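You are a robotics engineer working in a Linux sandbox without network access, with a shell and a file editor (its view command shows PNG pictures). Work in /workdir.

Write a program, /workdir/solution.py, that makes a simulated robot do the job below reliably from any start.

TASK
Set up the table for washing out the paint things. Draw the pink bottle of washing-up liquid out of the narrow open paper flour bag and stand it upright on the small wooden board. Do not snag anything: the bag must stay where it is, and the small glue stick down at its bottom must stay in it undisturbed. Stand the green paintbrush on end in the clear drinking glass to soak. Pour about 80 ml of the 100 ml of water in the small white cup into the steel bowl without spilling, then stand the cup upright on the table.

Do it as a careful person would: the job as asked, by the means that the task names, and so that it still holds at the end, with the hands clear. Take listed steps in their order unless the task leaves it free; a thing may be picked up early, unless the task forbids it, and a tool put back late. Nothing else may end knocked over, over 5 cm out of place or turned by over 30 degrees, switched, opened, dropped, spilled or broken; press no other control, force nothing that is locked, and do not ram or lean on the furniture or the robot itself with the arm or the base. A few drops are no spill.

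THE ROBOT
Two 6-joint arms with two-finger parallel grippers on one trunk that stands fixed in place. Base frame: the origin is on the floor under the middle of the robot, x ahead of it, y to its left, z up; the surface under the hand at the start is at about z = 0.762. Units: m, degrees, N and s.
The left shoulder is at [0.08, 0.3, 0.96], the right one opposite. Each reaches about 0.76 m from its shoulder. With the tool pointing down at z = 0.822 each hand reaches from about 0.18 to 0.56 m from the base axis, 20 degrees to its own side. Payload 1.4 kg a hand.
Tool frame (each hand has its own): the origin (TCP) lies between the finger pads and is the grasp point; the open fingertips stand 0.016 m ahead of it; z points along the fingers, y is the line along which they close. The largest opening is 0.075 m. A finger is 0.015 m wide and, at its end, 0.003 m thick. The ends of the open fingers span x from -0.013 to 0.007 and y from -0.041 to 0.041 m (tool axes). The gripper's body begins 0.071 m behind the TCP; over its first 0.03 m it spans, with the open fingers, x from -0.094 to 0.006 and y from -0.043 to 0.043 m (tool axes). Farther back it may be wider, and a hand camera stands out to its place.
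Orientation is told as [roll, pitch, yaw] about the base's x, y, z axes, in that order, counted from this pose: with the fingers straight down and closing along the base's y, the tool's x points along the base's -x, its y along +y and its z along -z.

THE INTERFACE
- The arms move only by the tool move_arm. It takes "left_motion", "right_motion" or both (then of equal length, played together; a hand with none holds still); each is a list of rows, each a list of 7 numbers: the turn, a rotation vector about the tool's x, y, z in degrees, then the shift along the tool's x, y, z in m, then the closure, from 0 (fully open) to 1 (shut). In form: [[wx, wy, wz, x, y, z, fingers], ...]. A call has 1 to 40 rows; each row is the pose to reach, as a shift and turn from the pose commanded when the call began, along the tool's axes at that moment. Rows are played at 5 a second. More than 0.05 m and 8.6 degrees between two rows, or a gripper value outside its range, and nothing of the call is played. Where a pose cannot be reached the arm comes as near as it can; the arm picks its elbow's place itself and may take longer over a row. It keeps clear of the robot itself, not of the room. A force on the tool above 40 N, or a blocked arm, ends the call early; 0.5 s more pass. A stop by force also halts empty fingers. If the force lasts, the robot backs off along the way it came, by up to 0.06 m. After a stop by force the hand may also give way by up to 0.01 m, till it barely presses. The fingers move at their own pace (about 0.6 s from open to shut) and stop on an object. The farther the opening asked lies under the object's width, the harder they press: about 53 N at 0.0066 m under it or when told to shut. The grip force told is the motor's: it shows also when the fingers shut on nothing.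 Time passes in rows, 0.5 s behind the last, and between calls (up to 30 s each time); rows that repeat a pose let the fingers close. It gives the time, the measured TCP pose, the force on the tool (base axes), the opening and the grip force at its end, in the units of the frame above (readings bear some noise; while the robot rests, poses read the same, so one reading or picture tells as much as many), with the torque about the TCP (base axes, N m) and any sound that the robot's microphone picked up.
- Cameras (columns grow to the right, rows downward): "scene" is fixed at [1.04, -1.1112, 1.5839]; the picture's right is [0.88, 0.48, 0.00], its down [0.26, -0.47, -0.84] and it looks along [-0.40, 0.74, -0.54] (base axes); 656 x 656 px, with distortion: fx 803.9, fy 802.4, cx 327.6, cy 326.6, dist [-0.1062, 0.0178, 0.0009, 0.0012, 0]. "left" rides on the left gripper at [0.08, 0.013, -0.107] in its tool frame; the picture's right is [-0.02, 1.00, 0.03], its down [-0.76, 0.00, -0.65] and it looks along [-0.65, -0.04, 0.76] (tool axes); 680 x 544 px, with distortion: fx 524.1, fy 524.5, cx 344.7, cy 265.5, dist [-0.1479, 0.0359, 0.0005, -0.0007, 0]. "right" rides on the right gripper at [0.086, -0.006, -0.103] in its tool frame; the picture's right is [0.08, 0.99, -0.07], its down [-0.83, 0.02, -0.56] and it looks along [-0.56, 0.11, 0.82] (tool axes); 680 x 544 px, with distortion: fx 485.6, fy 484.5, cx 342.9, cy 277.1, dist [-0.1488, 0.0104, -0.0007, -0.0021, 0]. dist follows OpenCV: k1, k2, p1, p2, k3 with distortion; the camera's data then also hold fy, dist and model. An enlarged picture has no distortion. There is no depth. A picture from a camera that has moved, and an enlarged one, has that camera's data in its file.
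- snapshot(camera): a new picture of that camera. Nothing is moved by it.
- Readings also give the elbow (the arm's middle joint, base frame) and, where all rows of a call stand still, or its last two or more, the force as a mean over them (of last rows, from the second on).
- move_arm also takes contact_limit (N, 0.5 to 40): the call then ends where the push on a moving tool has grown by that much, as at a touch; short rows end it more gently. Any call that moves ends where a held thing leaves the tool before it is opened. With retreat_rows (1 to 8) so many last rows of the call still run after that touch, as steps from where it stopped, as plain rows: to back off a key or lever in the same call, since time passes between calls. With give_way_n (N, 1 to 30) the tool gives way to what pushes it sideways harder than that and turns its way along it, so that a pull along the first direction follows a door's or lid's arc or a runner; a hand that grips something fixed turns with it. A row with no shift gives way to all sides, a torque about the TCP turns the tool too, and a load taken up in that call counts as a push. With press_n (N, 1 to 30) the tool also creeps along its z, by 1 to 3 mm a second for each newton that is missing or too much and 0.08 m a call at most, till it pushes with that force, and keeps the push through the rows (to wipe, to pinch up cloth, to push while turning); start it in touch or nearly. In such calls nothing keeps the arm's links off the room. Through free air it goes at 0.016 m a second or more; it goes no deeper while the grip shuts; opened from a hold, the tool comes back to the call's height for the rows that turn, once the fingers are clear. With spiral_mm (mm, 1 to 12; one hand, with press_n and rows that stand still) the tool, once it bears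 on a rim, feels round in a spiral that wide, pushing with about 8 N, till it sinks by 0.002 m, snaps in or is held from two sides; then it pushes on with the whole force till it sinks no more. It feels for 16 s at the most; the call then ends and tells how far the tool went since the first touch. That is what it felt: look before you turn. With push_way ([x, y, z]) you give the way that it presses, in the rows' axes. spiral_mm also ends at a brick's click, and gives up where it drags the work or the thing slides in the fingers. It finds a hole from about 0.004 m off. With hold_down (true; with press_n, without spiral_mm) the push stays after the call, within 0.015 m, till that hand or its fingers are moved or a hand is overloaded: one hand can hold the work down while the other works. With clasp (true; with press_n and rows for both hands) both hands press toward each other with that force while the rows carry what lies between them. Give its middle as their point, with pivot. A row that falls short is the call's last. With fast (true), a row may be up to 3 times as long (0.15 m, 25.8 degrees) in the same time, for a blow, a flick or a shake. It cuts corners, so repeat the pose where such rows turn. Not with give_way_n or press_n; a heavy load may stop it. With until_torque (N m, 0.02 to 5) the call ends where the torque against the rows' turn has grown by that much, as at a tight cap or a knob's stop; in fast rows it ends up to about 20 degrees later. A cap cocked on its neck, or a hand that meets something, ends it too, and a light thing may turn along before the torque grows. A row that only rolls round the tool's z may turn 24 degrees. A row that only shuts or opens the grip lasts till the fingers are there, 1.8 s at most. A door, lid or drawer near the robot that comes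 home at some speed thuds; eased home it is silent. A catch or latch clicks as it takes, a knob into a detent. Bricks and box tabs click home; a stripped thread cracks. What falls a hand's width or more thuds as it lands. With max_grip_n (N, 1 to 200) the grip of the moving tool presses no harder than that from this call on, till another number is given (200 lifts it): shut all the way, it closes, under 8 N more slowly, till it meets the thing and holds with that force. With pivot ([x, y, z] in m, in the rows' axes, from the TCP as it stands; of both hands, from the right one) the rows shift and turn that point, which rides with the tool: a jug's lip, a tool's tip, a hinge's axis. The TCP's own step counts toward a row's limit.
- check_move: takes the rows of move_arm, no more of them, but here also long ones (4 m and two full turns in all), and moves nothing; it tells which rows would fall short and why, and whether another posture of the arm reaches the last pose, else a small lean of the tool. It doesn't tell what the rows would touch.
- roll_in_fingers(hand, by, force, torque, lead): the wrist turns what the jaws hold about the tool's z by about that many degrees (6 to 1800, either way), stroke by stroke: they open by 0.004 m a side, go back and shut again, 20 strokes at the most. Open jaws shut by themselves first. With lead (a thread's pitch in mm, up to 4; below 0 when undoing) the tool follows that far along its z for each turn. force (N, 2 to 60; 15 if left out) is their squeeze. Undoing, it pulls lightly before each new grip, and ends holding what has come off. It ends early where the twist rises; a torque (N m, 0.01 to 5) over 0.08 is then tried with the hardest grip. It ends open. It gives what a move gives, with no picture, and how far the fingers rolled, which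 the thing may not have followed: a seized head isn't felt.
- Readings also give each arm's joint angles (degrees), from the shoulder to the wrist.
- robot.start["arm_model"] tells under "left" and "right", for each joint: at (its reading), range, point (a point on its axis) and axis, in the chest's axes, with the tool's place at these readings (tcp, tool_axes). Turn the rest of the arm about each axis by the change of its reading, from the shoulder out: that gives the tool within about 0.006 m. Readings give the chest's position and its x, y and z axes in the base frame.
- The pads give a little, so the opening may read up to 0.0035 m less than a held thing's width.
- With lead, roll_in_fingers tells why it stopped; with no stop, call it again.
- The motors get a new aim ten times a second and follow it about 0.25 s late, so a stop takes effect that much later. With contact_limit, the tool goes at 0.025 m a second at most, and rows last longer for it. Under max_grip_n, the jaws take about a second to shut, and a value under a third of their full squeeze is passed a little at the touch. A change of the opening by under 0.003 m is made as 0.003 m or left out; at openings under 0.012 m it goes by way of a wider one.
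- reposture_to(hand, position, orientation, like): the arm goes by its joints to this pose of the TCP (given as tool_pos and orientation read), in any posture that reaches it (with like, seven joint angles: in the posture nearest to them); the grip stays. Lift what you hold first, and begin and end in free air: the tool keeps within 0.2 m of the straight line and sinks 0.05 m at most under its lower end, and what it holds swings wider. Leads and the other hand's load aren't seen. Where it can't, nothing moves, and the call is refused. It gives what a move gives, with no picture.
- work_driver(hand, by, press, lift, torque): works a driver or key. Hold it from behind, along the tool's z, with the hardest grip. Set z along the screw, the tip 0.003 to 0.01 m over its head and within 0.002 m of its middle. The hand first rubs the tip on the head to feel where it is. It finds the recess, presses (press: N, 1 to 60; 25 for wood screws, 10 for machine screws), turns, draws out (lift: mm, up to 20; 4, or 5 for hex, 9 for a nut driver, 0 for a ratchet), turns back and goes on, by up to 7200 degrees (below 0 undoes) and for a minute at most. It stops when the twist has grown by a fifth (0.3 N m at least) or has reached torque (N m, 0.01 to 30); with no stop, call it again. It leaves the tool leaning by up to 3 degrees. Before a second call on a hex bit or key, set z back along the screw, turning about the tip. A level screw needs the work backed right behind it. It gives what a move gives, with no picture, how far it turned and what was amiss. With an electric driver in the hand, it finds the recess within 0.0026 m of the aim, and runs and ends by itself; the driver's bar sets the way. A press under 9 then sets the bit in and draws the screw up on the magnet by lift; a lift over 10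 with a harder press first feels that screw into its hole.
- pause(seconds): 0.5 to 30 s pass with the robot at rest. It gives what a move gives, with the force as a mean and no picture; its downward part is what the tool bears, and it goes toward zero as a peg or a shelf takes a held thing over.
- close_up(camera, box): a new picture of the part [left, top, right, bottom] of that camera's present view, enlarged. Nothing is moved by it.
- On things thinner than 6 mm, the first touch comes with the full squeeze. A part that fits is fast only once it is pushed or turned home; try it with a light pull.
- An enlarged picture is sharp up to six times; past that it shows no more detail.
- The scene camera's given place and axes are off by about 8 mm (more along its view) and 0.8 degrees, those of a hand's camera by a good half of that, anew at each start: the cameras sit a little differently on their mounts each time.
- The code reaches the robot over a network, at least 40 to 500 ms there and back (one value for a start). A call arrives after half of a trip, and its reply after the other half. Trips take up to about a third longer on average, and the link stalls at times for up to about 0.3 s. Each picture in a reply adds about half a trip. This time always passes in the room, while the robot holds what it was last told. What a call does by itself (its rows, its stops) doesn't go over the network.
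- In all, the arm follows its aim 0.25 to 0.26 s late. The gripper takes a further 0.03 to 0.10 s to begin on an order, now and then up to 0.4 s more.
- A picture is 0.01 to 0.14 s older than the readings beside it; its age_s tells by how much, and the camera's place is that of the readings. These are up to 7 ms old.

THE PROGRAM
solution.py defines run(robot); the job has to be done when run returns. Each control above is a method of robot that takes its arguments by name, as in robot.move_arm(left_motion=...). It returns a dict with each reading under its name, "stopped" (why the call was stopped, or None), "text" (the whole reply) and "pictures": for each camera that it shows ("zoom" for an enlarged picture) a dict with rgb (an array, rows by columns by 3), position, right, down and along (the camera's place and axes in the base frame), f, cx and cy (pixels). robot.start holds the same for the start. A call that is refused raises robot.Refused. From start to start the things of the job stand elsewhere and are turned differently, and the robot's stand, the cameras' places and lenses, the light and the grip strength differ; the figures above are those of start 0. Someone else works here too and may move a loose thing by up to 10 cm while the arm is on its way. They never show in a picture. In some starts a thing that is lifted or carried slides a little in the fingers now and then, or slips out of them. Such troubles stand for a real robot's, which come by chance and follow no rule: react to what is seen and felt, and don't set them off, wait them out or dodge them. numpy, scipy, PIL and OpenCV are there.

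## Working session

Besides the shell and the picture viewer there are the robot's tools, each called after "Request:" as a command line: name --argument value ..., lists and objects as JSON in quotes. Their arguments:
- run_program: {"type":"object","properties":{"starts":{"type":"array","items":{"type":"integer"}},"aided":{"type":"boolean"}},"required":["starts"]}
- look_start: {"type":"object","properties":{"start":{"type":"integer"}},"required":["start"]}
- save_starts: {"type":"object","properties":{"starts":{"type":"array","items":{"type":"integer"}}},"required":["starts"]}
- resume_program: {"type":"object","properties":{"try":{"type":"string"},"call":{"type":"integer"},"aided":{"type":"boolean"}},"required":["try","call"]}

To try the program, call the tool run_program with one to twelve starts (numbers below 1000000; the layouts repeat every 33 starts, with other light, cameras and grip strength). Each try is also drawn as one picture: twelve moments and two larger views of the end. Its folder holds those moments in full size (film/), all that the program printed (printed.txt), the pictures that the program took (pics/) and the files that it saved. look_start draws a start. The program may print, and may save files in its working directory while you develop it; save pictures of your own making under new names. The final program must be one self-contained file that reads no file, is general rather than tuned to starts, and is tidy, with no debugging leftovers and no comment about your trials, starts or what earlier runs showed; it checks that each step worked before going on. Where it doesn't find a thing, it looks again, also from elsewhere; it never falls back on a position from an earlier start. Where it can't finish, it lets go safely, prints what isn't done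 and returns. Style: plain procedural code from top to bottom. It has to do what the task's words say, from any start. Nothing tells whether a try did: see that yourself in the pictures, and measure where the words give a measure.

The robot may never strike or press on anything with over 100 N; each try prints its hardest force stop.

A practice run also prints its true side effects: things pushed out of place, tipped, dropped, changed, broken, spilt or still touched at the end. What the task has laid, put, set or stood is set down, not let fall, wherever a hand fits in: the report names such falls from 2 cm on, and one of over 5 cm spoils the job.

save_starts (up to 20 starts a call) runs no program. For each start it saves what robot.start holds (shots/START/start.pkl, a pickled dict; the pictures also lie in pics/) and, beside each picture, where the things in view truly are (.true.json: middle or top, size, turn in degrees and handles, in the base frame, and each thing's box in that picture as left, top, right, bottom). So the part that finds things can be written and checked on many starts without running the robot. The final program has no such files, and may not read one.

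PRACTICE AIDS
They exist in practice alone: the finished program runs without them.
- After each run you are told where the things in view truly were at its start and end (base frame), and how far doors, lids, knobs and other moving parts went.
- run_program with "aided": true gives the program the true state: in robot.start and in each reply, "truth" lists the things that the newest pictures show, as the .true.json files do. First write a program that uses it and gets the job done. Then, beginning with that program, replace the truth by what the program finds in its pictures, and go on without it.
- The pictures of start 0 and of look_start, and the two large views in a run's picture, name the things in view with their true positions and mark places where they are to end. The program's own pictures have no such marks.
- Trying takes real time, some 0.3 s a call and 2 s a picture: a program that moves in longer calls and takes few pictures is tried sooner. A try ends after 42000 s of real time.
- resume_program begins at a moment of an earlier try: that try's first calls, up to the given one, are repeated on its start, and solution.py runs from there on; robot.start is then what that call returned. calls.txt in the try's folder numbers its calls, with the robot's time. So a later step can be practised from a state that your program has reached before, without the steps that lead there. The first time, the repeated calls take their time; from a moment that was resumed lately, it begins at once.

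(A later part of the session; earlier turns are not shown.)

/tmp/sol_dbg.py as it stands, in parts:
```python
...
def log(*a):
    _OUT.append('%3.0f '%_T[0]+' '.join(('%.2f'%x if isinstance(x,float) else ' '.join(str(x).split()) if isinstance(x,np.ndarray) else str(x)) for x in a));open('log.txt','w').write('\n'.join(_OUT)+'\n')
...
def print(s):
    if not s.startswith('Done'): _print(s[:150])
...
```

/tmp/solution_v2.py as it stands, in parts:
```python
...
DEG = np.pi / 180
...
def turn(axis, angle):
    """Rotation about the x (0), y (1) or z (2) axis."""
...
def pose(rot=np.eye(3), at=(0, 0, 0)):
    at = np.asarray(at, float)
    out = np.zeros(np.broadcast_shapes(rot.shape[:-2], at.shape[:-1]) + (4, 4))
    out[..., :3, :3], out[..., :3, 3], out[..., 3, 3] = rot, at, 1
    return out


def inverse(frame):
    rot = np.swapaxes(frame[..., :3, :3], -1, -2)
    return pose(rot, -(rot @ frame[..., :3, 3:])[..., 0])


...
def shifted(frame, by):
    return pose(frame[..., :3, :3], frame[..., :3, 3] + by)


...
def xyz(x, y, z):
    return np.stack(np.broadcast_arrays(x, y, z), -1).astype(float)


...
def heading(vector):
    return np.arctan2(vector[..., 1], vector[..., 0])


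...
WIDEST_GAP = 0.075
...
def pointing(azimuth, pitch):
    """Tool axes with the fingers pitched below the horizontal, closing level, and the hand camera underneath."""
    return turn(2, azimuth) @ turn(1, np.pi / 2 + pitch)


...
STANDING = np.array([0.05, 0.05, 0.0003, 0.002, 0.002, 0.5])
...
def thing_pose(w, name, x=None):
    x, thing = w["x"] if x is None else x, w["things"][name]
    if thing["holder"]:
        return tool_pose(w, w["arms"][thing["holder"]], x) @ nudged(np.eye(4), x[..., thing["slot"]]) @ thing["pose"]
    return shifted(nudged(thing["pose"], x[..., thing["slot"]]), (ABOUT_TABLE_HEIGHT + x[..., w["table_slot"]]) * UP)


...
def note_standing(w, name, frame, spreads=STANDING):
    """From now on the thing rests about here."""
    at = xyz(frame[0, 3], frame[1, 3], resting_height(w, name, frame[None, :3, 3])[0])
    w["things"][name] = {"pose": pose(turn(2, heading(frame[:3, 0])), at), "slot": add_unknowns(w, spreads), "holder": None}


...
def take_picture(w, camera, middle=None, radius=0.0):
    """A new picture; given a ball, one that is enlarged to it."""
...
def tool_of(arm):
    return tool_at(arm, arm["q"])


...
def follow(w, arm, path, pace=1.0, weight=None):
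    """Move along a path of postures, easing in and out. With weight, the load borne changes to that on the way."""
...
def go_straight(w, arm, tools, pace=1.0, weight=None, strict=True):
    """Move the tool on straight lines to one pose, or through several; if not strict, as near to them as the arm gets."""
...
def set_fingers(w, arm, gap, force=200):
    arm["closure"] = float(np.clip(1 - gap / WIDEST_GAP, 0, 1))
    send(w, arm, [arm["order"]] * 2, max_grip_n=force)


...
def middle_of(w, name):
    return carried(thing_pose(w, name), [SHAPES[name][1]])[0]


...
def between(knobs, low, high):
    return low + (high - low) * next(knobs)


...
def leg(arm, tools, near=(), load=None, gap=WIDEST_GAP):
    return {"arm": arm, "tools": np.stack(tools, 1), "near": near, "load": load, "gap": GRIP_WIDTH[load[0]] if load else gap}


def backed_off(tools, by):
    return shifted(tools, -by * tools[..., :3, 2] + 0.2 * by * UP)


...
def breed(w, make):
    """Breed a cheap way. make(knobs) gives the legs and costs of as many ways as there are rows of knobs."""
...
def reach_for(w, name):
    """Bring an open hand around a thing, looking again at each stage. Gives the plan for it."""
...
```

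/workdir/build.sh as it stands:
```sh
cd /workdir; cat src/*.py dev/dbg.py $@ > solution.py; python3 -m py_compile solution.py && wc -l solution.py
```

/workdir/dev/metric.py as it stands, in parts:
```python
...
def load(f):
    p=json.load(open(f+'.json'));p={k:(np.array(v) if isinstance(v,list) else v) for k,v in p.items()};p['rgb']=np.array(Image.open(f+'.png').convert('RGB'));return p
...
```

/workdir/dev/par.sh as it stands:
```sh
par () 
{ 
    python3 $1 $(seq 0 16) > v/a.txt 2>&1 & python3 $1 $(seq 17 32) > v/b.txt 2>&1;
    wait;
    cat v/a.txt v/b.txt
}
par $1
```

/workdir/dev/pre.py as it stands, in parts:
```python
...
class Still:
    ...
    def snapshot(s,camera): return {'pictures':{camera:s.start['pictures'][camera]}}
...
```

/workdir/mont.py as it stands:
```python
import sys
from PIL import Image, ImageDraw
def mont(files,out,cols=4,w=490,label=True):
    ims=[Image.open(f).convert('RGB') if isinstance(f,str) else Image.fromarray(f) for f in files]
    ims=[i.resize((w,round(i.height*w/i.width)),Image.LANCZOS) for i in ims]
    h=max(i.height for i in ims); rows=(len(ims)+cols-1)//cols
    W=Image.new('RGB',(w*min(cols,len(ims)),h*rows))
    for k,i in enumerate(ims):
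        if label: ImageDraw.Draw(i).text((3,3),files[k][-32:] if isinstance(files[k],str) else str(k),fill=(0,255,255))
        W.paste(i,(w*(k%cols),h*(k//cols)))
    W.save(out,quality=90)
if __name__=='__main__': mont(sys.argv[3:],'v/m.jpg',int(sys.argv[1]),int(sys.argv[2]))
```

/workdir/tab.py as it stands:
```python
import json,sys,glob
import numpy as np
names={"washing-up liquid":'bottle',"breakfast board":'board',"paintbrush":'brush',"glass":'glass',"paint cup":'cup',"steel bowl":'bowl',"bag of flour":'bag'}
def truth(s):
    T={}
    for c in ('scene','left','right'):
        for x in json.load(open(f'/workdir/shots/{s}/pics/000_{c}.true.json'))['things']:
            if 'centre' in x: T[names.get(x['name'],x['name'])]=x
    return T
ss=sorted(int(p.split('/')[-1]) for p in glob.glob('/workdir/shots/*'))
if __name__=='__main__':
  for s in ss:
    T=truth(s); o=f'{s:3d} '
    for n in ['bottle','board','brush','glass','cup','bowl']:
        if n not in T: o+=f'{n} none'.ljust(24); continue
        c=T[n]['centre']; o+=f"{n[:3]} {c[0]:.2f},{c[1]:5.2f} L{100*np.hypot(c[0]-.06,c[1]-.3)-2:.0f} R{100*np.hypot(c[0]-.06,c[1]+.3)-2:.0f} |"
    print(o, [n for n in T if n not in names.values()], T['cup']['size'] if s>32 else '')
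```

```bash
cd /workdir; cat dev/pre.py | head -40; time bash dev/par.sh dev/b.py
```

```text
import os;os.environ['OMP_NUM_THREADS']='1';os.environ['OPENBLAS_NUM_THREADS']='1'
import sys,pickle,time,glob;sys.path.insert(0,'/workdir')
from tab import truth
from mont import mont
for _f in sorted(glob.glob('/workdir/src/*.py')): exec(compile(open(_f).read(),_f,'exec'))
np.set_printoptions(precision=2,suppress=True,linewidth=200)
FITS=[]
def log(*a): pass
def log_pic(*a): pass
def log_move(*a): pass
def log_fit(w,p,n,f):
    if f: FITS.append((n,f))
def tpose(t,n):
    c=np.array(t['centre'],float)
    if n!='brush': c[2]=t['foot_top_z'][0]
    return pose(turn(2,t['yaw']*DEG),c)
def dbgim(m,txt='',W=260):
    view,at,w=m['dbg'];im=np.clip(view['rgb'],0,255).astype(np.uint8);s=W/im.shape[0];im=cv2.resize(im,(W,W),interpolation=cv2.INTER_CUBIC)
    for a,k in zip(at,w): cv2.circle(im,tuple(np.round(((a+.5)*s-.5)*8).astype(int)),5,(0,255,255) if k>.5 else (255,0,0),-1,cv2.LINE_AA,3)
    cv2.putText(im,f"{m['found']:.2f} "+txt,(20,14),0,.45,(255,255,0));return im
class Still:
    def __init__(s,k): s.start=pickle.load(open(f'/workdir/shots/{k}/start.pkl','rb'))
    def snapshot(s,camera): return {'pictures':{camera:s.start['pictures'][camera]}}
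    def close_up(s,camera,box): return {'pictures':{'zoom':s.start['pictures'][camera]}}
def true_world(s):
    T=truth(s);w=new_world(Still(s))
    if s==7: T['glass']=dict(centre=[.68,-.02,.8],yaw=0,foot_top_z=[.76,0])
    if 'bag' not in T:
        b=T['bottle'];T['bag']=dict(b,centre=list(carried(tpose(b,'bottle'),[[.015,0,0]])[0]))
    for n in THINGS: note_standing(w,n,tpose(T[n],n))
    for a in w['arms'].values(): a['read']=PARKED;a['goal']=PARKED
    refresh_arms(w);return w
def loadrun(r):
    r=r.split('_');L=pickle.load(open(f'/workdir/runs/{int(r[0]):03d}_start{r[1]}/log.pkl','rb'));return L
def at_pic(L,i):
    l=L['pics'][i];w=pickle.loads(l['w']);w['lenses']=L['lenses'];p=dict(l['pic']);p['rgb']=cv2.imdecode(p['rgb'],1)[...,::-1].copy();return w,p
def unwrap(p,frame):
    eye=inverse(frame)[:3,3];z=np.arange(.062,-.004,-.00025)[:,None];a=heading(eye)+np.pi+np.linspace(-1,1,130);r=CUP_FOOT-CUP_WALL+(CUP_TOP-CUP_FOOT)*z/CUP_HEIGHT
    im=sample(p['rgb'].astype(np.float32),pixels(p,carried(frame,xyz(r*np.cos(a),r*np.sin(a),z).reshape(-1,3)))).reshape(len(z),-1,3)
    im=np.clip(im*230/np.percentile(im,97),0,255).astype(np.uint8)
 0 BOWL 1.5 [ -1.  69.  37.  32. 112.  44.] at[-77. -73.  92.] lean16 r 6.1 direct p39 z22 sh6 psi60 off43 h152-118 7s
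 1 r 3.1 direct p40 z21 sh0 psi-47 off11 h122-78 2s
 2 r 3.3 direct p44 z21 sh1 psi-42 off7 h114-83 4s
 3 r 3.5 direct p42 z21 sh2 psi-47 off10 h112-72 1s
 4 r 3.1 direct p45 z21 sh0 psi30 off6 h130-92 1s
 5 r 13.3 slide p21 z60 sh37 by[-103.   41.] > r 3.1 direct p39 z21 sh0 psi-48 off8 h114-71 6s
 6 r 3.2 direct p39 z21 sh2 psi-44 off2 h128-82 2s
 7 r 4.4 direct p38 z23 sh1 psi51 off29 h140-109 2s
 8 r 3.3 direct p40 z21 sh1 psi-48 off6 h126-80 1s
 9 r 5.1 slide p22 z60 sh32 by[-78. -62.] > r 7.7 direct p36 z24 sh7 psi-62 off50 h160-122 47s
10 r 3.2 direct p43 z21 sh0 psi-43 off3 h130-71 1s
11 r 4.0 direct p40 z21 sh2 psi50 off15 h125-108 4s
12 r 3.7 direct p63 z21 sh0 psi-7 off9 h130-115 1s
13 r 1.8 slide p26 z61 sh32 by[-100.    4.] > r 4.8 direct p41 z21 sh5 psi56 off36 h133-110 11s
14 r 3.3 direct p45 z21 sh0 psi-35 off3 h113-93 2s
15 r 3.4 direct p42 z21 sh2 psi-49 off2 h123-79 1s
16 r 3.2 direct p40 z21 sh1 psi-50 off12 h138-104 2s
17 r 15.8 slide p25 z61 sh40 by[-84. -58.] > r 7.2 direct p39 z25 sh6 psi-58 off52 h161-123 11s
18 r 3.4 direct p42 z21 sh1 psi11 off7 h113-98 2s
19 r 3.7 direct p40 z21 sh2 psi-46 off16 h130-111 1s
20 r 4.5 direct p37 z21 sh0 psi50 off25 h128-115 2s
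21 r 4.7 direct p40 z22 sh4 psi55 off33 h155-115 2s
22 r 4.0 direct p41 z21 sh4 psi-53 off9 h130-125 2s
23 r 3.3 direct p40 z21 sh0 psi45 off15 h146-91 2s
24 r 3.7 direct p39 z21 sh0 psi-43 off14 h159-125 1s
25 r 3.7 direct p39 z21 sh2 psi-48 off8 h134-99 1s
26 r 3.5 direct p41 z21 sh2 psi-44 off3 h121-63 2s
27 r 8.8 direct p29 z40 sh2 psi41 off7 h132-110 6s
28 r 4.3 direct p41 z21 sh4 psi-55 off27 h148-117 3s
29 BOWL 3.7 [ -2.  71.  37.  27. 117.  62.] at[-95. -47.  92.] lean29 r 11.4 direct p36 z26 sh7 psi-71 off53 h162-134 7s
30 r 3.4 direct p41 z22 sh0 psi-44 off14 h139-98 6s
31 l 2.0 slide p27 z61 sh32 by[-101.   13.] > r 5.4 direct p41 z21 sh5 psi58 off43 h165-116 15s
32 r 5.0 direct p42 z21 sh3 psi-49 off41 h162-115 1s
real	1m37.773s
user	2m40.848s
sys	0m2.244s
```

```bash
cd /workdir; grep -l "wall table" -r shots runs --include=*.json | head -5; python3 - <<'E'
import json,glob
seen={}
for f in glob.glob('/workdir/shots/*/pics/*.true.json'):
    for t in json.load(open(f))['things']:
        if 'table' in t['name']: seen[int(f.split('/')[3])]=t
for k in sorted(seen): print(k,seen[k])
E
cat > solution.py <<'E'
def run(robot):
    for mm in (11, 10, 9, 8, 7, 6, 5, 4, 3, 2, 0):
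        r = robot.move_arm(right_motion=[[0, 0, 0, 0, 0, 0, 1 - mm / 75]] * 2, max_grip_n=15)
        s = robot.snapshot(camera="right")
        c = [t for t in s.get("truth", []) if t["name"] == "paint cup"]
        print(mm, r["time"], r["right_finger_gap"], r["right_finger_force"], r["stopped"], [(t["centre"], t["yaw"], t["tilt"]) for t in c])
E
```

```text
shots/71/pics/000_scene.true.json
shots/71/pics/000_right.true.json
shots/71/pics/000_left.true.json
shots/32/pics/000_scene.true.json
shots/32/pics/000_right.true.json
32 {'name': 'wall table', 'top': [1.576, 0.006, 0.764], 'size': [0.94, 2.54], 'yaw': -86.0}
71 {'name': 'wall table', 'top': [1.476, -0.064, 0.758], 'size': [0.94, 2.54], 'yaw': -91.0}
```

Request:
resume_program --try "034_start1993" --call 251 --aided true

```text
start 1993: the program ran to its end; ended at 322 s after 22 calls; force stops 0; side effects: paint cup is still touched; picture: runs/038_start1993/film.png
truly, at the start (base frame, m): washing-up liquid middle [0.577, 0.167, 0.882], turned -44.0 degrees; breakfast board middle [0.452, 0.293, 0.772], turned 140.0 degrees; paintbrush middle [0.457, 0.035, 0.773], turned 89.0 degrees; glass top [0.762, 0.175, 0.775], turned -70.0 degrees; paint cup middle [0.789, -0.332, 0.796], turned 44.0 degrees; steel bowl middle [0.701, -0.078, 0.812], turned -49.0 degrees; bag of flour middle [0.587, 0.157, 0.86], turned -44.0 degrees; glass middle [0.762, 0.175, 0.814], turned -70.0 degrees
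truly, at the end (base frame, m): washing-up liquid middle [0.455, 0.296, 0.891], turned -26.0 degrees; breakfast board middle [0.452, 0.293, 0.772], turned 140.0 degrees; paintbrush middle [0.777, 0.151, 0.866], turned 126.0 degrees; glass top [0.762, 0.175, 0.775], turned -70.0 degrees; paint cup middle [0.796, -0.333, 0.796], turned 55.0 degrees; steel bowl middle [0.701, -0.078, 0.812], turned -49.0 degrees; wall table top [1.365, 0.781, 0.766], turned -40.0 degrees; bag of flour middle [0.587, 0.157, 0.86], turned -44.0 degrees
11 308.2 0.0125 0.1 None [([0.789, -0.332, 0.796], 44.0, 0)]
10 310.1 0.0112 0.0 None [([0.789, -0.332, 0.796], 44.0, 0)]
9 311.4 0.0096 0.0 None [([0.789, -0.332, 0.796], 44.0, 0)]
8 312.6 0.0096 0.0 None [([0.789, -0.332, 0.796], 44.0, 0)]
7 313.9 0.0089 0.1 None [([0.789, -0.332, 0.796], 44.0, 0)]
6 315.1 0.0066 0.1 None [([0.798, -0.333, 0.796], 58.0, 0)]
5 316.4 0.0066 0.1 None [([0.798, -0.333, 0.796], 58.0, 0)]
4 318.4 0.0053 10.6 None [([0.796, -0.333, 0.796], 55.0, 0)]
3 319.7 0.0053 15.3 None [([0.796, -0.333, 0.796], 55.0, 0)]
2 320.9 0.0053 15.4 None [([0.796, -0.333, 0.796], 55.0, 0)]
0 322.2 0.0053 15.1 None [([0.796, -0.333, 0.796], 55.0, 0)]
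```

```bash
cd /workdir; cat > solution.py <<'E'
def run(robot):
    def go(mms, n, **k):
        return robot.move_arm(left_motion=[[0, 0, 0, 0, 0, k.get("z", 0), 1 - mm / 75] for mm in mms], max_grip_n=n)
    def st(r): return (r["time"], round(1000 * r["left_finger_gap"], 1), r["left_finger_force"])
    for n in (1, 3, 7, 15):
        out = [st(go([75, 75], 200))]
        out.append(st(go([0], n, z=0.002)))
        for _ in range(4):
            out.append(st(robot.pause(seconds=0.5)))
        print("shut", n, out)
    for n in (1, 7):
        out = [st(go([75, 75], 200))]
        out.append(st(go([10], n, z=-0.002)))
        for _ in range(3):
            out.append(st(robot.pause(seconds=0.5)))
        print("to10", n, out)
    out = []
    for mm in (12, 11, 10, 9, 8.5, 8, 7.5, 7, 6.5, 6, 5.5, 5, 4.5, 4):
        go([mm + 5] * 2, 15)
        out.append((mm, st(go([mm] * 2, 15))[1]))
    print("taps", out)
    r = robot.move_arm(right_motion=[[0, 0, 0, 0, 0, 0, 1]] * 2, max_grip_n=1)
    s = robot.snapshot(camera="right")
    print(r["time"], r["right_finger_gap"], r["right_finger_force"], r["stopped"], [(t["centre"], t["yaw"], t["tilt"]) for t in s.get("truth", []) if t["name"] == "paint cup"])
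E
```

```text
(no output)
```

Request:
resume_program --try "034_start1993" --call 251 --aided true

```text
start 1993: the program ran to its end; ended at 385 s after 64 calls; force stops 0; side effects: paint cup is still touched; something was spilt; picture: runs/039_start1993/film.png
truly, at the start (base frame, m): washing-up liquid middle [0.577, 0.167, 0.882], turned -44.0 degrees; breakfast board middle [0.452, 0.293, 0.772], turned 140.0 degrees; paintbrush middle [0.457, 0.035, 0.773], turned 89.0 degrees; glass top [0.762, 0.175, 0.775], turned -70.0 degrees; paint cup middle [0.789, -0.332, 0.796], turned 44.0 degrees; steel bowl middle [0.701, -0.078, 0.812], turned -49.0 degrees; bag of flour middle [0.587, 0.157, 0.86], turned -44.0 degrees; glass middle [0.762, 0.175, 0.814], turned -70.0 degrees
truly, at the end (base frame, m): washing-up liquid middle [0.455, 0.296, 0.891], turned -26.0 degrees; breakfast board middle [0.452, 0.293, 0.772], turned 140.0 degrees; paintbrush middle [0.777, 0.151, 0.866], turned 126.0 degrees; glass top [0.762, 0.175, 0.775], turned -70.0 degrees; paint cup middle [0.801, -0.333, 0.796], turned 64.0 degrees; steel bowl middle [0.701, -0.078, 0.812], turned -49.0 degrees; wall table top [1.365, 0.781, 0.766], turned -40.0 degrees; bag of flour middle [0.587, 0.157, 0.86], turned -44.0 degrees
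shut 1 [(307.7, 74.6, 0.1), (309.1, 62.7, 0.1), (310.2, 44.9, 0.1), (311.4, 29.7, 0.1), (312.5, 11.6, 0.2), (313.6, 0.0, 0.1)]
shut 3 [(315.1, 74.6, 0.1), (316.1, 61.7, 0.0), (317.2, 43.6, 0.1), (318.4, 28.7, 0.1), (319.5, 10.6, 0.1), (320.7, 0.0, 18.7)]
shut 7 [(322.1, 74.9, 0.1), (323.8, 54.1, 0.0), (324.9, 38.9, 0.0), (326.0, 21.1, 0.1), (327.2, 0.0, 0.0), (328.3, 0.0, 0.0)]
shut 15 [(329.8, 74.6, 0.0), (331.1, 57.1, 0.0), (332.3, 41.6, 0.0), (333.4, 23.8, 0.1), (334.5, 2.0, 0.0), (335.7, 0.0, 0.0)]
to10 1 [(337.1, 74.9, 0.1), (338.5, 56.8, 0.1), (339.6, 41.9, 0.0), (340.7, 23.8, 0.0), (341.9, 7.9, 0.1)]
to10 7 [(343.3, 74.9, 0.0), (344.7, 60.1, 0.1), (345.8, 41.9, 0.0), (346.9, 24.1, 0.0), (348.1, 7.9, 0.0)]
taps [(12, 10.9), (11, 12.9), (10, 15.2), (9, 8.9), (8.5, 12.9), (8, 7.6), (7.5, 8.6), (7, 7.6), (6.5, 6.9), (6, 5.9), (5.5, 5.9), (5, 4.0), (4.5, 3.3), (4, 3.3)]
384.8 0.004 6.7 None [([0.801, -0.333, 0.796], 64.0, 0)]
```

```bash
cd /workdir; cp /tmp/solution_v2.py solution.py; cat dev/dbg.py; cat lg; grep -n "JOINT_LOW\b" src/a_geom.py | head -3; grep -n -A12 "^def joint_room\|^def room_at\|^def doubt_stretch" src/*.py | cut -d- -f3- | head -50
```

```text
import pickle as _pk, time as _time
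_OUT=[];_LOG=[];_MOV=[];_FIT=[];_TR={}
_NM={"washing-up liquid":'bottle',"breakfast board":'board',"paintbrush":'brush',"glass":'glass',"paint cup":'cup',"steel bowl":'bowl',"bag of flour":'bag'}
np.set_printoptions(precision=1,suppress=True,linewidth=200)
_T=[0.]
def log(*a):
    _OUT.append('%3.0f '%_T[0]+' '.join(('%.2f'%x if isinstance(x,float) else ' '.join(str(x).split()) if isinstance(x,np.ndarray) else str(x)) for x in a));open('log.txt','w').write('\n'.join(_OUT)+'\n')
def log_move(w,a,reply,n):
    _T[0]=reply['time'];hand=a['name']
    _MOV.append(dict(hand=hand,t=reply['time'],n=n,order=a['order'].copy(),read=a['read'].copy(),goal=a['goal'].copy(),q=a['q'].copy(),way=a['way'].copy(),weight=a['weight'],hook=np.array(a['hook']),gap=a['gap'],force=reply[hand+'_force'],told=a['told'],drag=a['drag'].copy()))
    odd=[l for l in reply['text'].split('\n') if not l.startswith(('left_','right_','chest','time')) and 'joints allow' not in l]
    if odd: log('  !!',odd)
def truths(r): return {_NM.get(t['name'],t['name']):t for t in r.get('truth') or [] if 'centre' in t}
def log_start(w): _TR.update(truths(w['robot'].start))
def log_pic(w,cam,r):
    p=dict(list(r['pictures'].values())[0],camera=cam);p['rgb']=cv2.imencode('.jpg',p['rgb'][...,::-1],[cv2.IMWRITE_JPEG_QUALITY,97,cv2.IMWRITE_JPEG_SAMPLING_FACTOR,cv2.IMWRITE_JPEG_SAMPLING_FACTOR_444])[1];_TR.update(truths(r))
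    _LOG.append(dict(cam=cam,pic=p,truth=truths(r),t=_T[0],w=_pk.dumps({k:v for k,v in w.items() if k not in("robot","lenses","certainty","legs")})))
def log_fit(w,p,n,f):
    if not f: log('    .',len(_LOG)-1,p['camera'],n,'none');return
    view,at,wt=f['dbg'];W=240;im=np.clip(view['rgb'],0,255).astype(np.uint8);s=W/im.shape[0];im=cv2.resize(im,(W,W),interpolation=cv2.INTER_AREA)
    for a,k in zip(at,wt): cv2.circle(im,tuple(int(v) for v in np.round(((a+.5)*s-.5)*8)),5,(0,255,255) if k>.5 else (255,0,0),-1,cv2.LINE_AA,3)
    _FIT.append(dict(i=len(_LOG)-1,n=n,cam=p['camera'],found=f['found'],im=cv2.imencode('.jpg',im)[1]))
    if f['found']<=GOOD_FIT: log('    .',len(_LOG)-1,p['camera'],n,'poor',float(f['found']))
_add=add_sighting
def add_sighting(w,p,n,f):
    ok=_add(w,p,n,f)
    if n!='fingers': _FIT[-1].update(ok=ok,misfit=f['misfit'])
    log('    .',len(_LOG)-1,p['camera'],n,float(f['found']),'misfit %.0f'%f['misfit'],'' if ok else 'REFUSED');return ok
_MID=dict(bottle=.1125,board=.006,brush=0,glass=.048,cup=.03,bowl=.046,bag=.094)
def _err(w,n): return 1000*(carried(thing_pose(w,n),[[0,0,_MID[n]]])[0]-_TR[n]['centre']) if n in _TR else 1000*thing_pose(w,n)[:3,3]
def log_things(w): log('things',*[x for n in w['things'] for x in (n,np.round(_err(w,n)).astype(int))])
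def log_state(w,a,n,tag):
    o=[]
    if _TR:
        take_picture(w,'scene',middle_of(w,n),.2)
        if n in _LOG[-1]['truth']: o=['#%d'%(len(_LOG)-1),'err',_err(w,n),'tilt',_TR[n]['tilt'],'%.0f'%(np.arccos(min(thing_pose(w,n)[2,2],1))/DEG)]+(['bag',_TR['bag']['centre'],_TR['bag']['tilt']] if n=='bottle' and 'bag' in _TR else [])
    log('  ',tag,'off',difference(tool_at(a,a['goal']),tool_of(a))/np.repeat([1e-3,DEG],3),'gap %.1f'%(1000*a['gap']),*o)
def log_save(w):
    log('end; pictures',len(_LOG),'moves',len(_MOV),'cpu',_time.process_time())
    _pk.dump(dict(pics=_LOG,moves=_MOV,fits=_FIT,lenses=w['lenses']),open('log.pkl','wb'))
def log_pour(w,arm,c):
    d=-c[-1][2,:3]*[1,1,0];lip=carried(c,[unit(d)*CUP_TOP+UP*.06])[:,0]-thing_pose(w,'bowl')[:3,3];g=inverse(load_of(w,arm)[1])
    log('  pour psi %.0f'%(((heading(d)-heading(g[:3,2]))/DEG+180)%360-180),'lip',lip[1]*1000,lip[-1,2]*1000,'grip',g[:3,3]*1000,'pitch %.0f'%(np.arcsin(-g[2,2])/DEG))
_run=run;_W=[];_ls=log_start
def log_start(w): _W.append(w);_ls(w)
_print=print
def print(s):
    if not s.startswith('Done'): _print(s[:150])
def run(robot):
    try: _run(robot)
    except Exception:
        import traceback;log(traceback.format_exc());_print('CRASH')
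    log_save(_W[0])
#!/bin/bash
# lg 8_18 [t0 t1] [all]
r=${1%_*};s=${1#*_};f=/workdir/runs/$(printf %03d $r)_start$s/log.txt
if [ -n "$4" ]; then cat $f; else grep -v '     \. ' $f; fi | awk -v a=${2:-0} -v b=${3:-9999} '($1+0>=a && $1+0<=b) || ($1+0==0 && a==0)' | sed 's/  */ /g' | cut -c1-190
93:JOINT_LOW = np.array([-148, -88, 24.5, -88, 2, -118]) * DEG
146:    low, high = JOINT_LOW + np.maximum(arm["offsets"], 0), JOINT_HIGH + np.minimum(arm["offsets"], 0)
src/a_geom.py:144:def joint_room(arm, q):
    """The least angle left to any joint limit; negative where the posture can't be had."""
    low, high = JOINT_LOW + np.maximum(arm["offsets"], 0), JOINT_HIGH + np.minimum(arm["offsets"], 0)
    return np.minimum(q - low, high - q).min(-1)


src/a_geom.py:150:def room_at(arm, tools):
    """The joint room at tool poses, less a degree for each millimetre that the arm, from its true shoulder, is too short."""
    tools = shifted(tools, [max(arm["base"][0, 3] - arm["shoulder"][0], 0), 0, 0])
    q = joints_for(arm, tools)
    return joint_room(arm, q) - 1000 * DEG * length((tool_at(arm, q) - tools)[..., :3, 3])


def levers(arm, q, point):
    """Torque on each joint from one newton of weight hanging at a point of the tool."""
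    frames = arm_frames(arm, q)
    at = carried(frames[-1], [point])[..., 0, :]
    signs = [arm["side"], 1, 1, 1, arm["side"], arm["side"]]
    return np.stack([-sign * np.cross(frame[..., :3, axis], at - frame[..., :3, 3])[..., 2]

src/c_know.py:20:def doubt_stretch(w, arm):
    """A nearly straight arm strays from its readings by a centimetre or two, and differently in each part of the room."""
    arm["stretch_slot"] = add_unknowns(w, [0.008] * 3 + [0.006] * 3).reshape(2, 3)


def astray(arm, q, x):
    """The whole arm's shift: what makes up for the joints' offsets where it was zeroed, and what a straight elbow adds."""
    ramps = np.maximum([60 * DEG, 42 * DEG] - q[..., 2:3], 0) / (30 * DEG)
    zeroing = x[..., arm["base_slot"]] - x[..., arm["joint_slot"]] @ arm["zeroed_at"]
    return zeroing + (ramps[..., None] * x[..., arm["stretch_slot"]]).sum(-2)


def new_world(robot):
```

```bash
cd /workdir
cat > dev/bodytest.py <<'E'
_P={}
def _legs(w,arm,knobs):
    frame=thing_pose(w,'cup');away=turn(2,heading(frame[:3,3]-arm['shoulder']))
    pitch=between(knobs,15,45)*DEG;aside=between(knobs,-20,20)*DEG
    grip=pose(away@turn(2,aside),frame[:3,3])@pose(pointing(0,pitch),xyz(-_P['short'],0,_P['h']))
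    there=shifted(grip,-_P['pull']*away[:,0])
    return [leg(arm,[backed_off(grip,.06),grip],['cup']),leg(arm,[(grip+there)/2,there],['cup']),leg(arm,[there,backed_off(there,.05)],['cup'])],abs(aside)+10*pitch
def plan_taking(w,name):
    return dict(breed(w,lambda k:_legs(w,w['arms']['right'],k)),kind='slide')
def _st(w,arm,tag):
    take_picture(w,'scene',middle_of(w,'cup'),.1);t=_TR['cup']
    log('T',tag,'#%d'%(len(_LOG)-1),'gap %.1f'%(1000*arm['gap']),1000*np.array(t['centre']),t['yaw'],'tilt',t['tilt'],'tcp-cup',1000*(tool_of(arm)[:3,3]-t['centre']))
def test(w):
    for short,h,wt,pull in ((.03,.05,0,.02),(.03,.05,1,.025),(.024,.05,0,.02),(.018,.05,0,.02),(.01,.05,0,.02),(.035,.05,0,.02),(.04,.05,0,.015)):
        _P.update(short=short,h=h,pull=pull);plan=reach_for(w,'cup')
        arm,((_,grip),_,(there,away))=plan['arm'],plan['tools'];held=inverse(tool_of(arm))@thing_pose(w,'cup')
        _st(w,arm,'== %s %s %s open'%(short,h,wt))
        set_fingers(w,arm,2*np.sqrt(.0333**2-max(short-.016,0)**2)-.009,15);_st(w,arm,'shut')
        if wt: follow(w,arm,arm['goal'],weight=wt);_st(w,arm,'borne')
        go_straight(w,arm,there,.12);_st(w,arm,'pulled')
        if wt: follow(w,arm,arm['goal'],weight=0.)
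        note_standing(w,'cup',tool_of(arm)@held,STANDING*[.25,.25,1,1,1,1])
        set_fingers(w,arm,WIDEST_GAP);_st(w,arm,'free')
        go_straight(w,arm,away,.3)
STEPS=(('cup',test,'t'),)
_att=attempt
def attempt(w,a,*r): return _att(w,a,*r) or True
E
bash build.sh dev/bodytest.py
```

```text
2163 solution.py
```

Request:
run_program --starts '[5,17]' --aided true

```text
start 5: the program ran to its end; ended at 152 s after 87 calls; force stops 0; side effects: none; picture: runs/040_start5/film.png
truly, at the start (base frame, m): washing-up liquid middle [0.695, 0.078, 0.873], turned -95.0 degrees; breakfast board middle [0.77, 0.28, 0.764], turned -96.0 degrees; paintbrush middle [0.535, -0.094, 0.764], turned 113.0 degrees; glass top [0.503, -0.233, 0.767], turned -102.0 degrees; paint cup middle [0.815, -0.176, 0.788], turned -142.0 degrees; steel bowl middle [0.685, -0.394, 0.804], turned -8.0 degrees; glass middle [0.503, -0.233, 0.806], turned -102.0 degrees; bag of flour middle [0.693, 0.063, 0.852], turned -95.0 degrees
truly, at the end (base frame, m): washing-up liquid middle [0.695, 0.078, 0.873], turned -95.0 degrees; breakfast board middle [0.77, 0.28, 0.764], turned -96.0 degrees; paintbrush middle [0.535, -0.094, 0.764], turned 113.0 degrees; glass top [0.503, -0.233, 0.767], turned -102.0 degrees; paint cup middle [0.823, -0.175, 0.788], turned -129.0 degrees; steel bowl middle [0.685, -0.394, 0.804], turned -8.0 degrees; wall table top [1.476, -0.064, 0.758], turned -91.0 degrees; glass middle [0.503, -0.233, 0.806], turned -102.0 degrees
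Trouble: a pose is beyond the right arm's reach.

start 17: the program ran to its end; ended at 79 s after 54 calls; force stops 0; side effects: none; picture: runs/040_start17/film.png
truly, at the start (base frame, m): washing-up liquid middle [0.647, 0.099, 0.869], turned -93.0 degrees; breakfast board middle [0.656, 0.336, 0.759], turned -165.0 degrees; paintbrush middle [0.438, -0.076, 0.76], turned -127.0 degrees; glass top [0.475, -0.41, 0.762], turned -17.0 degrees; paint cup middle [0.763, -0.006, 0.783], turned 94.0 degrees; steel bowl middle [0.754, -0.243, 0.799], turned -17.0 degrees; glass middle [0.475, -0.41, 0.801], turned -17.0 degrees; bag of flour middle [0.646, 0.084, 0.847], turned -93.0 degrees
truly, at the end (base frame, m): washing-up liquid middle [0.647, 0.099, 0.869], turned -93.0 degrees; breakfast board middle [0.656, 0.336, 0.759], turned -165.0 degrees; paintbrush middle [0.438, -0.076, 0.76], turned -127.0 degrees; glass top [0.475, -0.41, 0.762], turned -17.0 degrees; paint cup middle [0.763, -0.006, 0.783], turned 94.0 degrees; steel bowl middle [0.754, -0.243, 0.799], turned -17.0 degrees; wall table top [1.564, -0.02, 0.753], turned -89.0 degrees; glass middle [0.475, -0.41, 0.801], turned -17.0 degrees
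Trouble: a pose is beyond the right arm's reach.
```

```bash
cd /workdir; for s in 5 17; do grep " T \|TROUBLE\|Error" runs/040_start$s/log.txt | cut -c1-130; echo; done
```

```text
 82 T == 0.03 0.05 0 open #23 gap 74.9 [ 815. -176. 788.] -142.00 tilt 0 tcp-cup [-31.7 -4.4 24.3]
 86 T shut #24 gap 51.2 [ 823. -175. 788.] -129.00 tilt 0 tcp-cup [-39.4 -7.6 23.1]
 92 T pulled #25 gap 51.2 [ 823. -175. 788.] -129.00 tilt 0 tcp-cup [-56.1 -10.1 26.9]
 95 T free #26 gap 74.9 [ 823. -175. 788.] -129.00 tilt 0 tcp-cup [-56.9 -10.2 25. ]
139 TROUBLE test a pose is beyond the right arm's reach

 68 TROUBLE test a pose is beyond the right arm's reach
```

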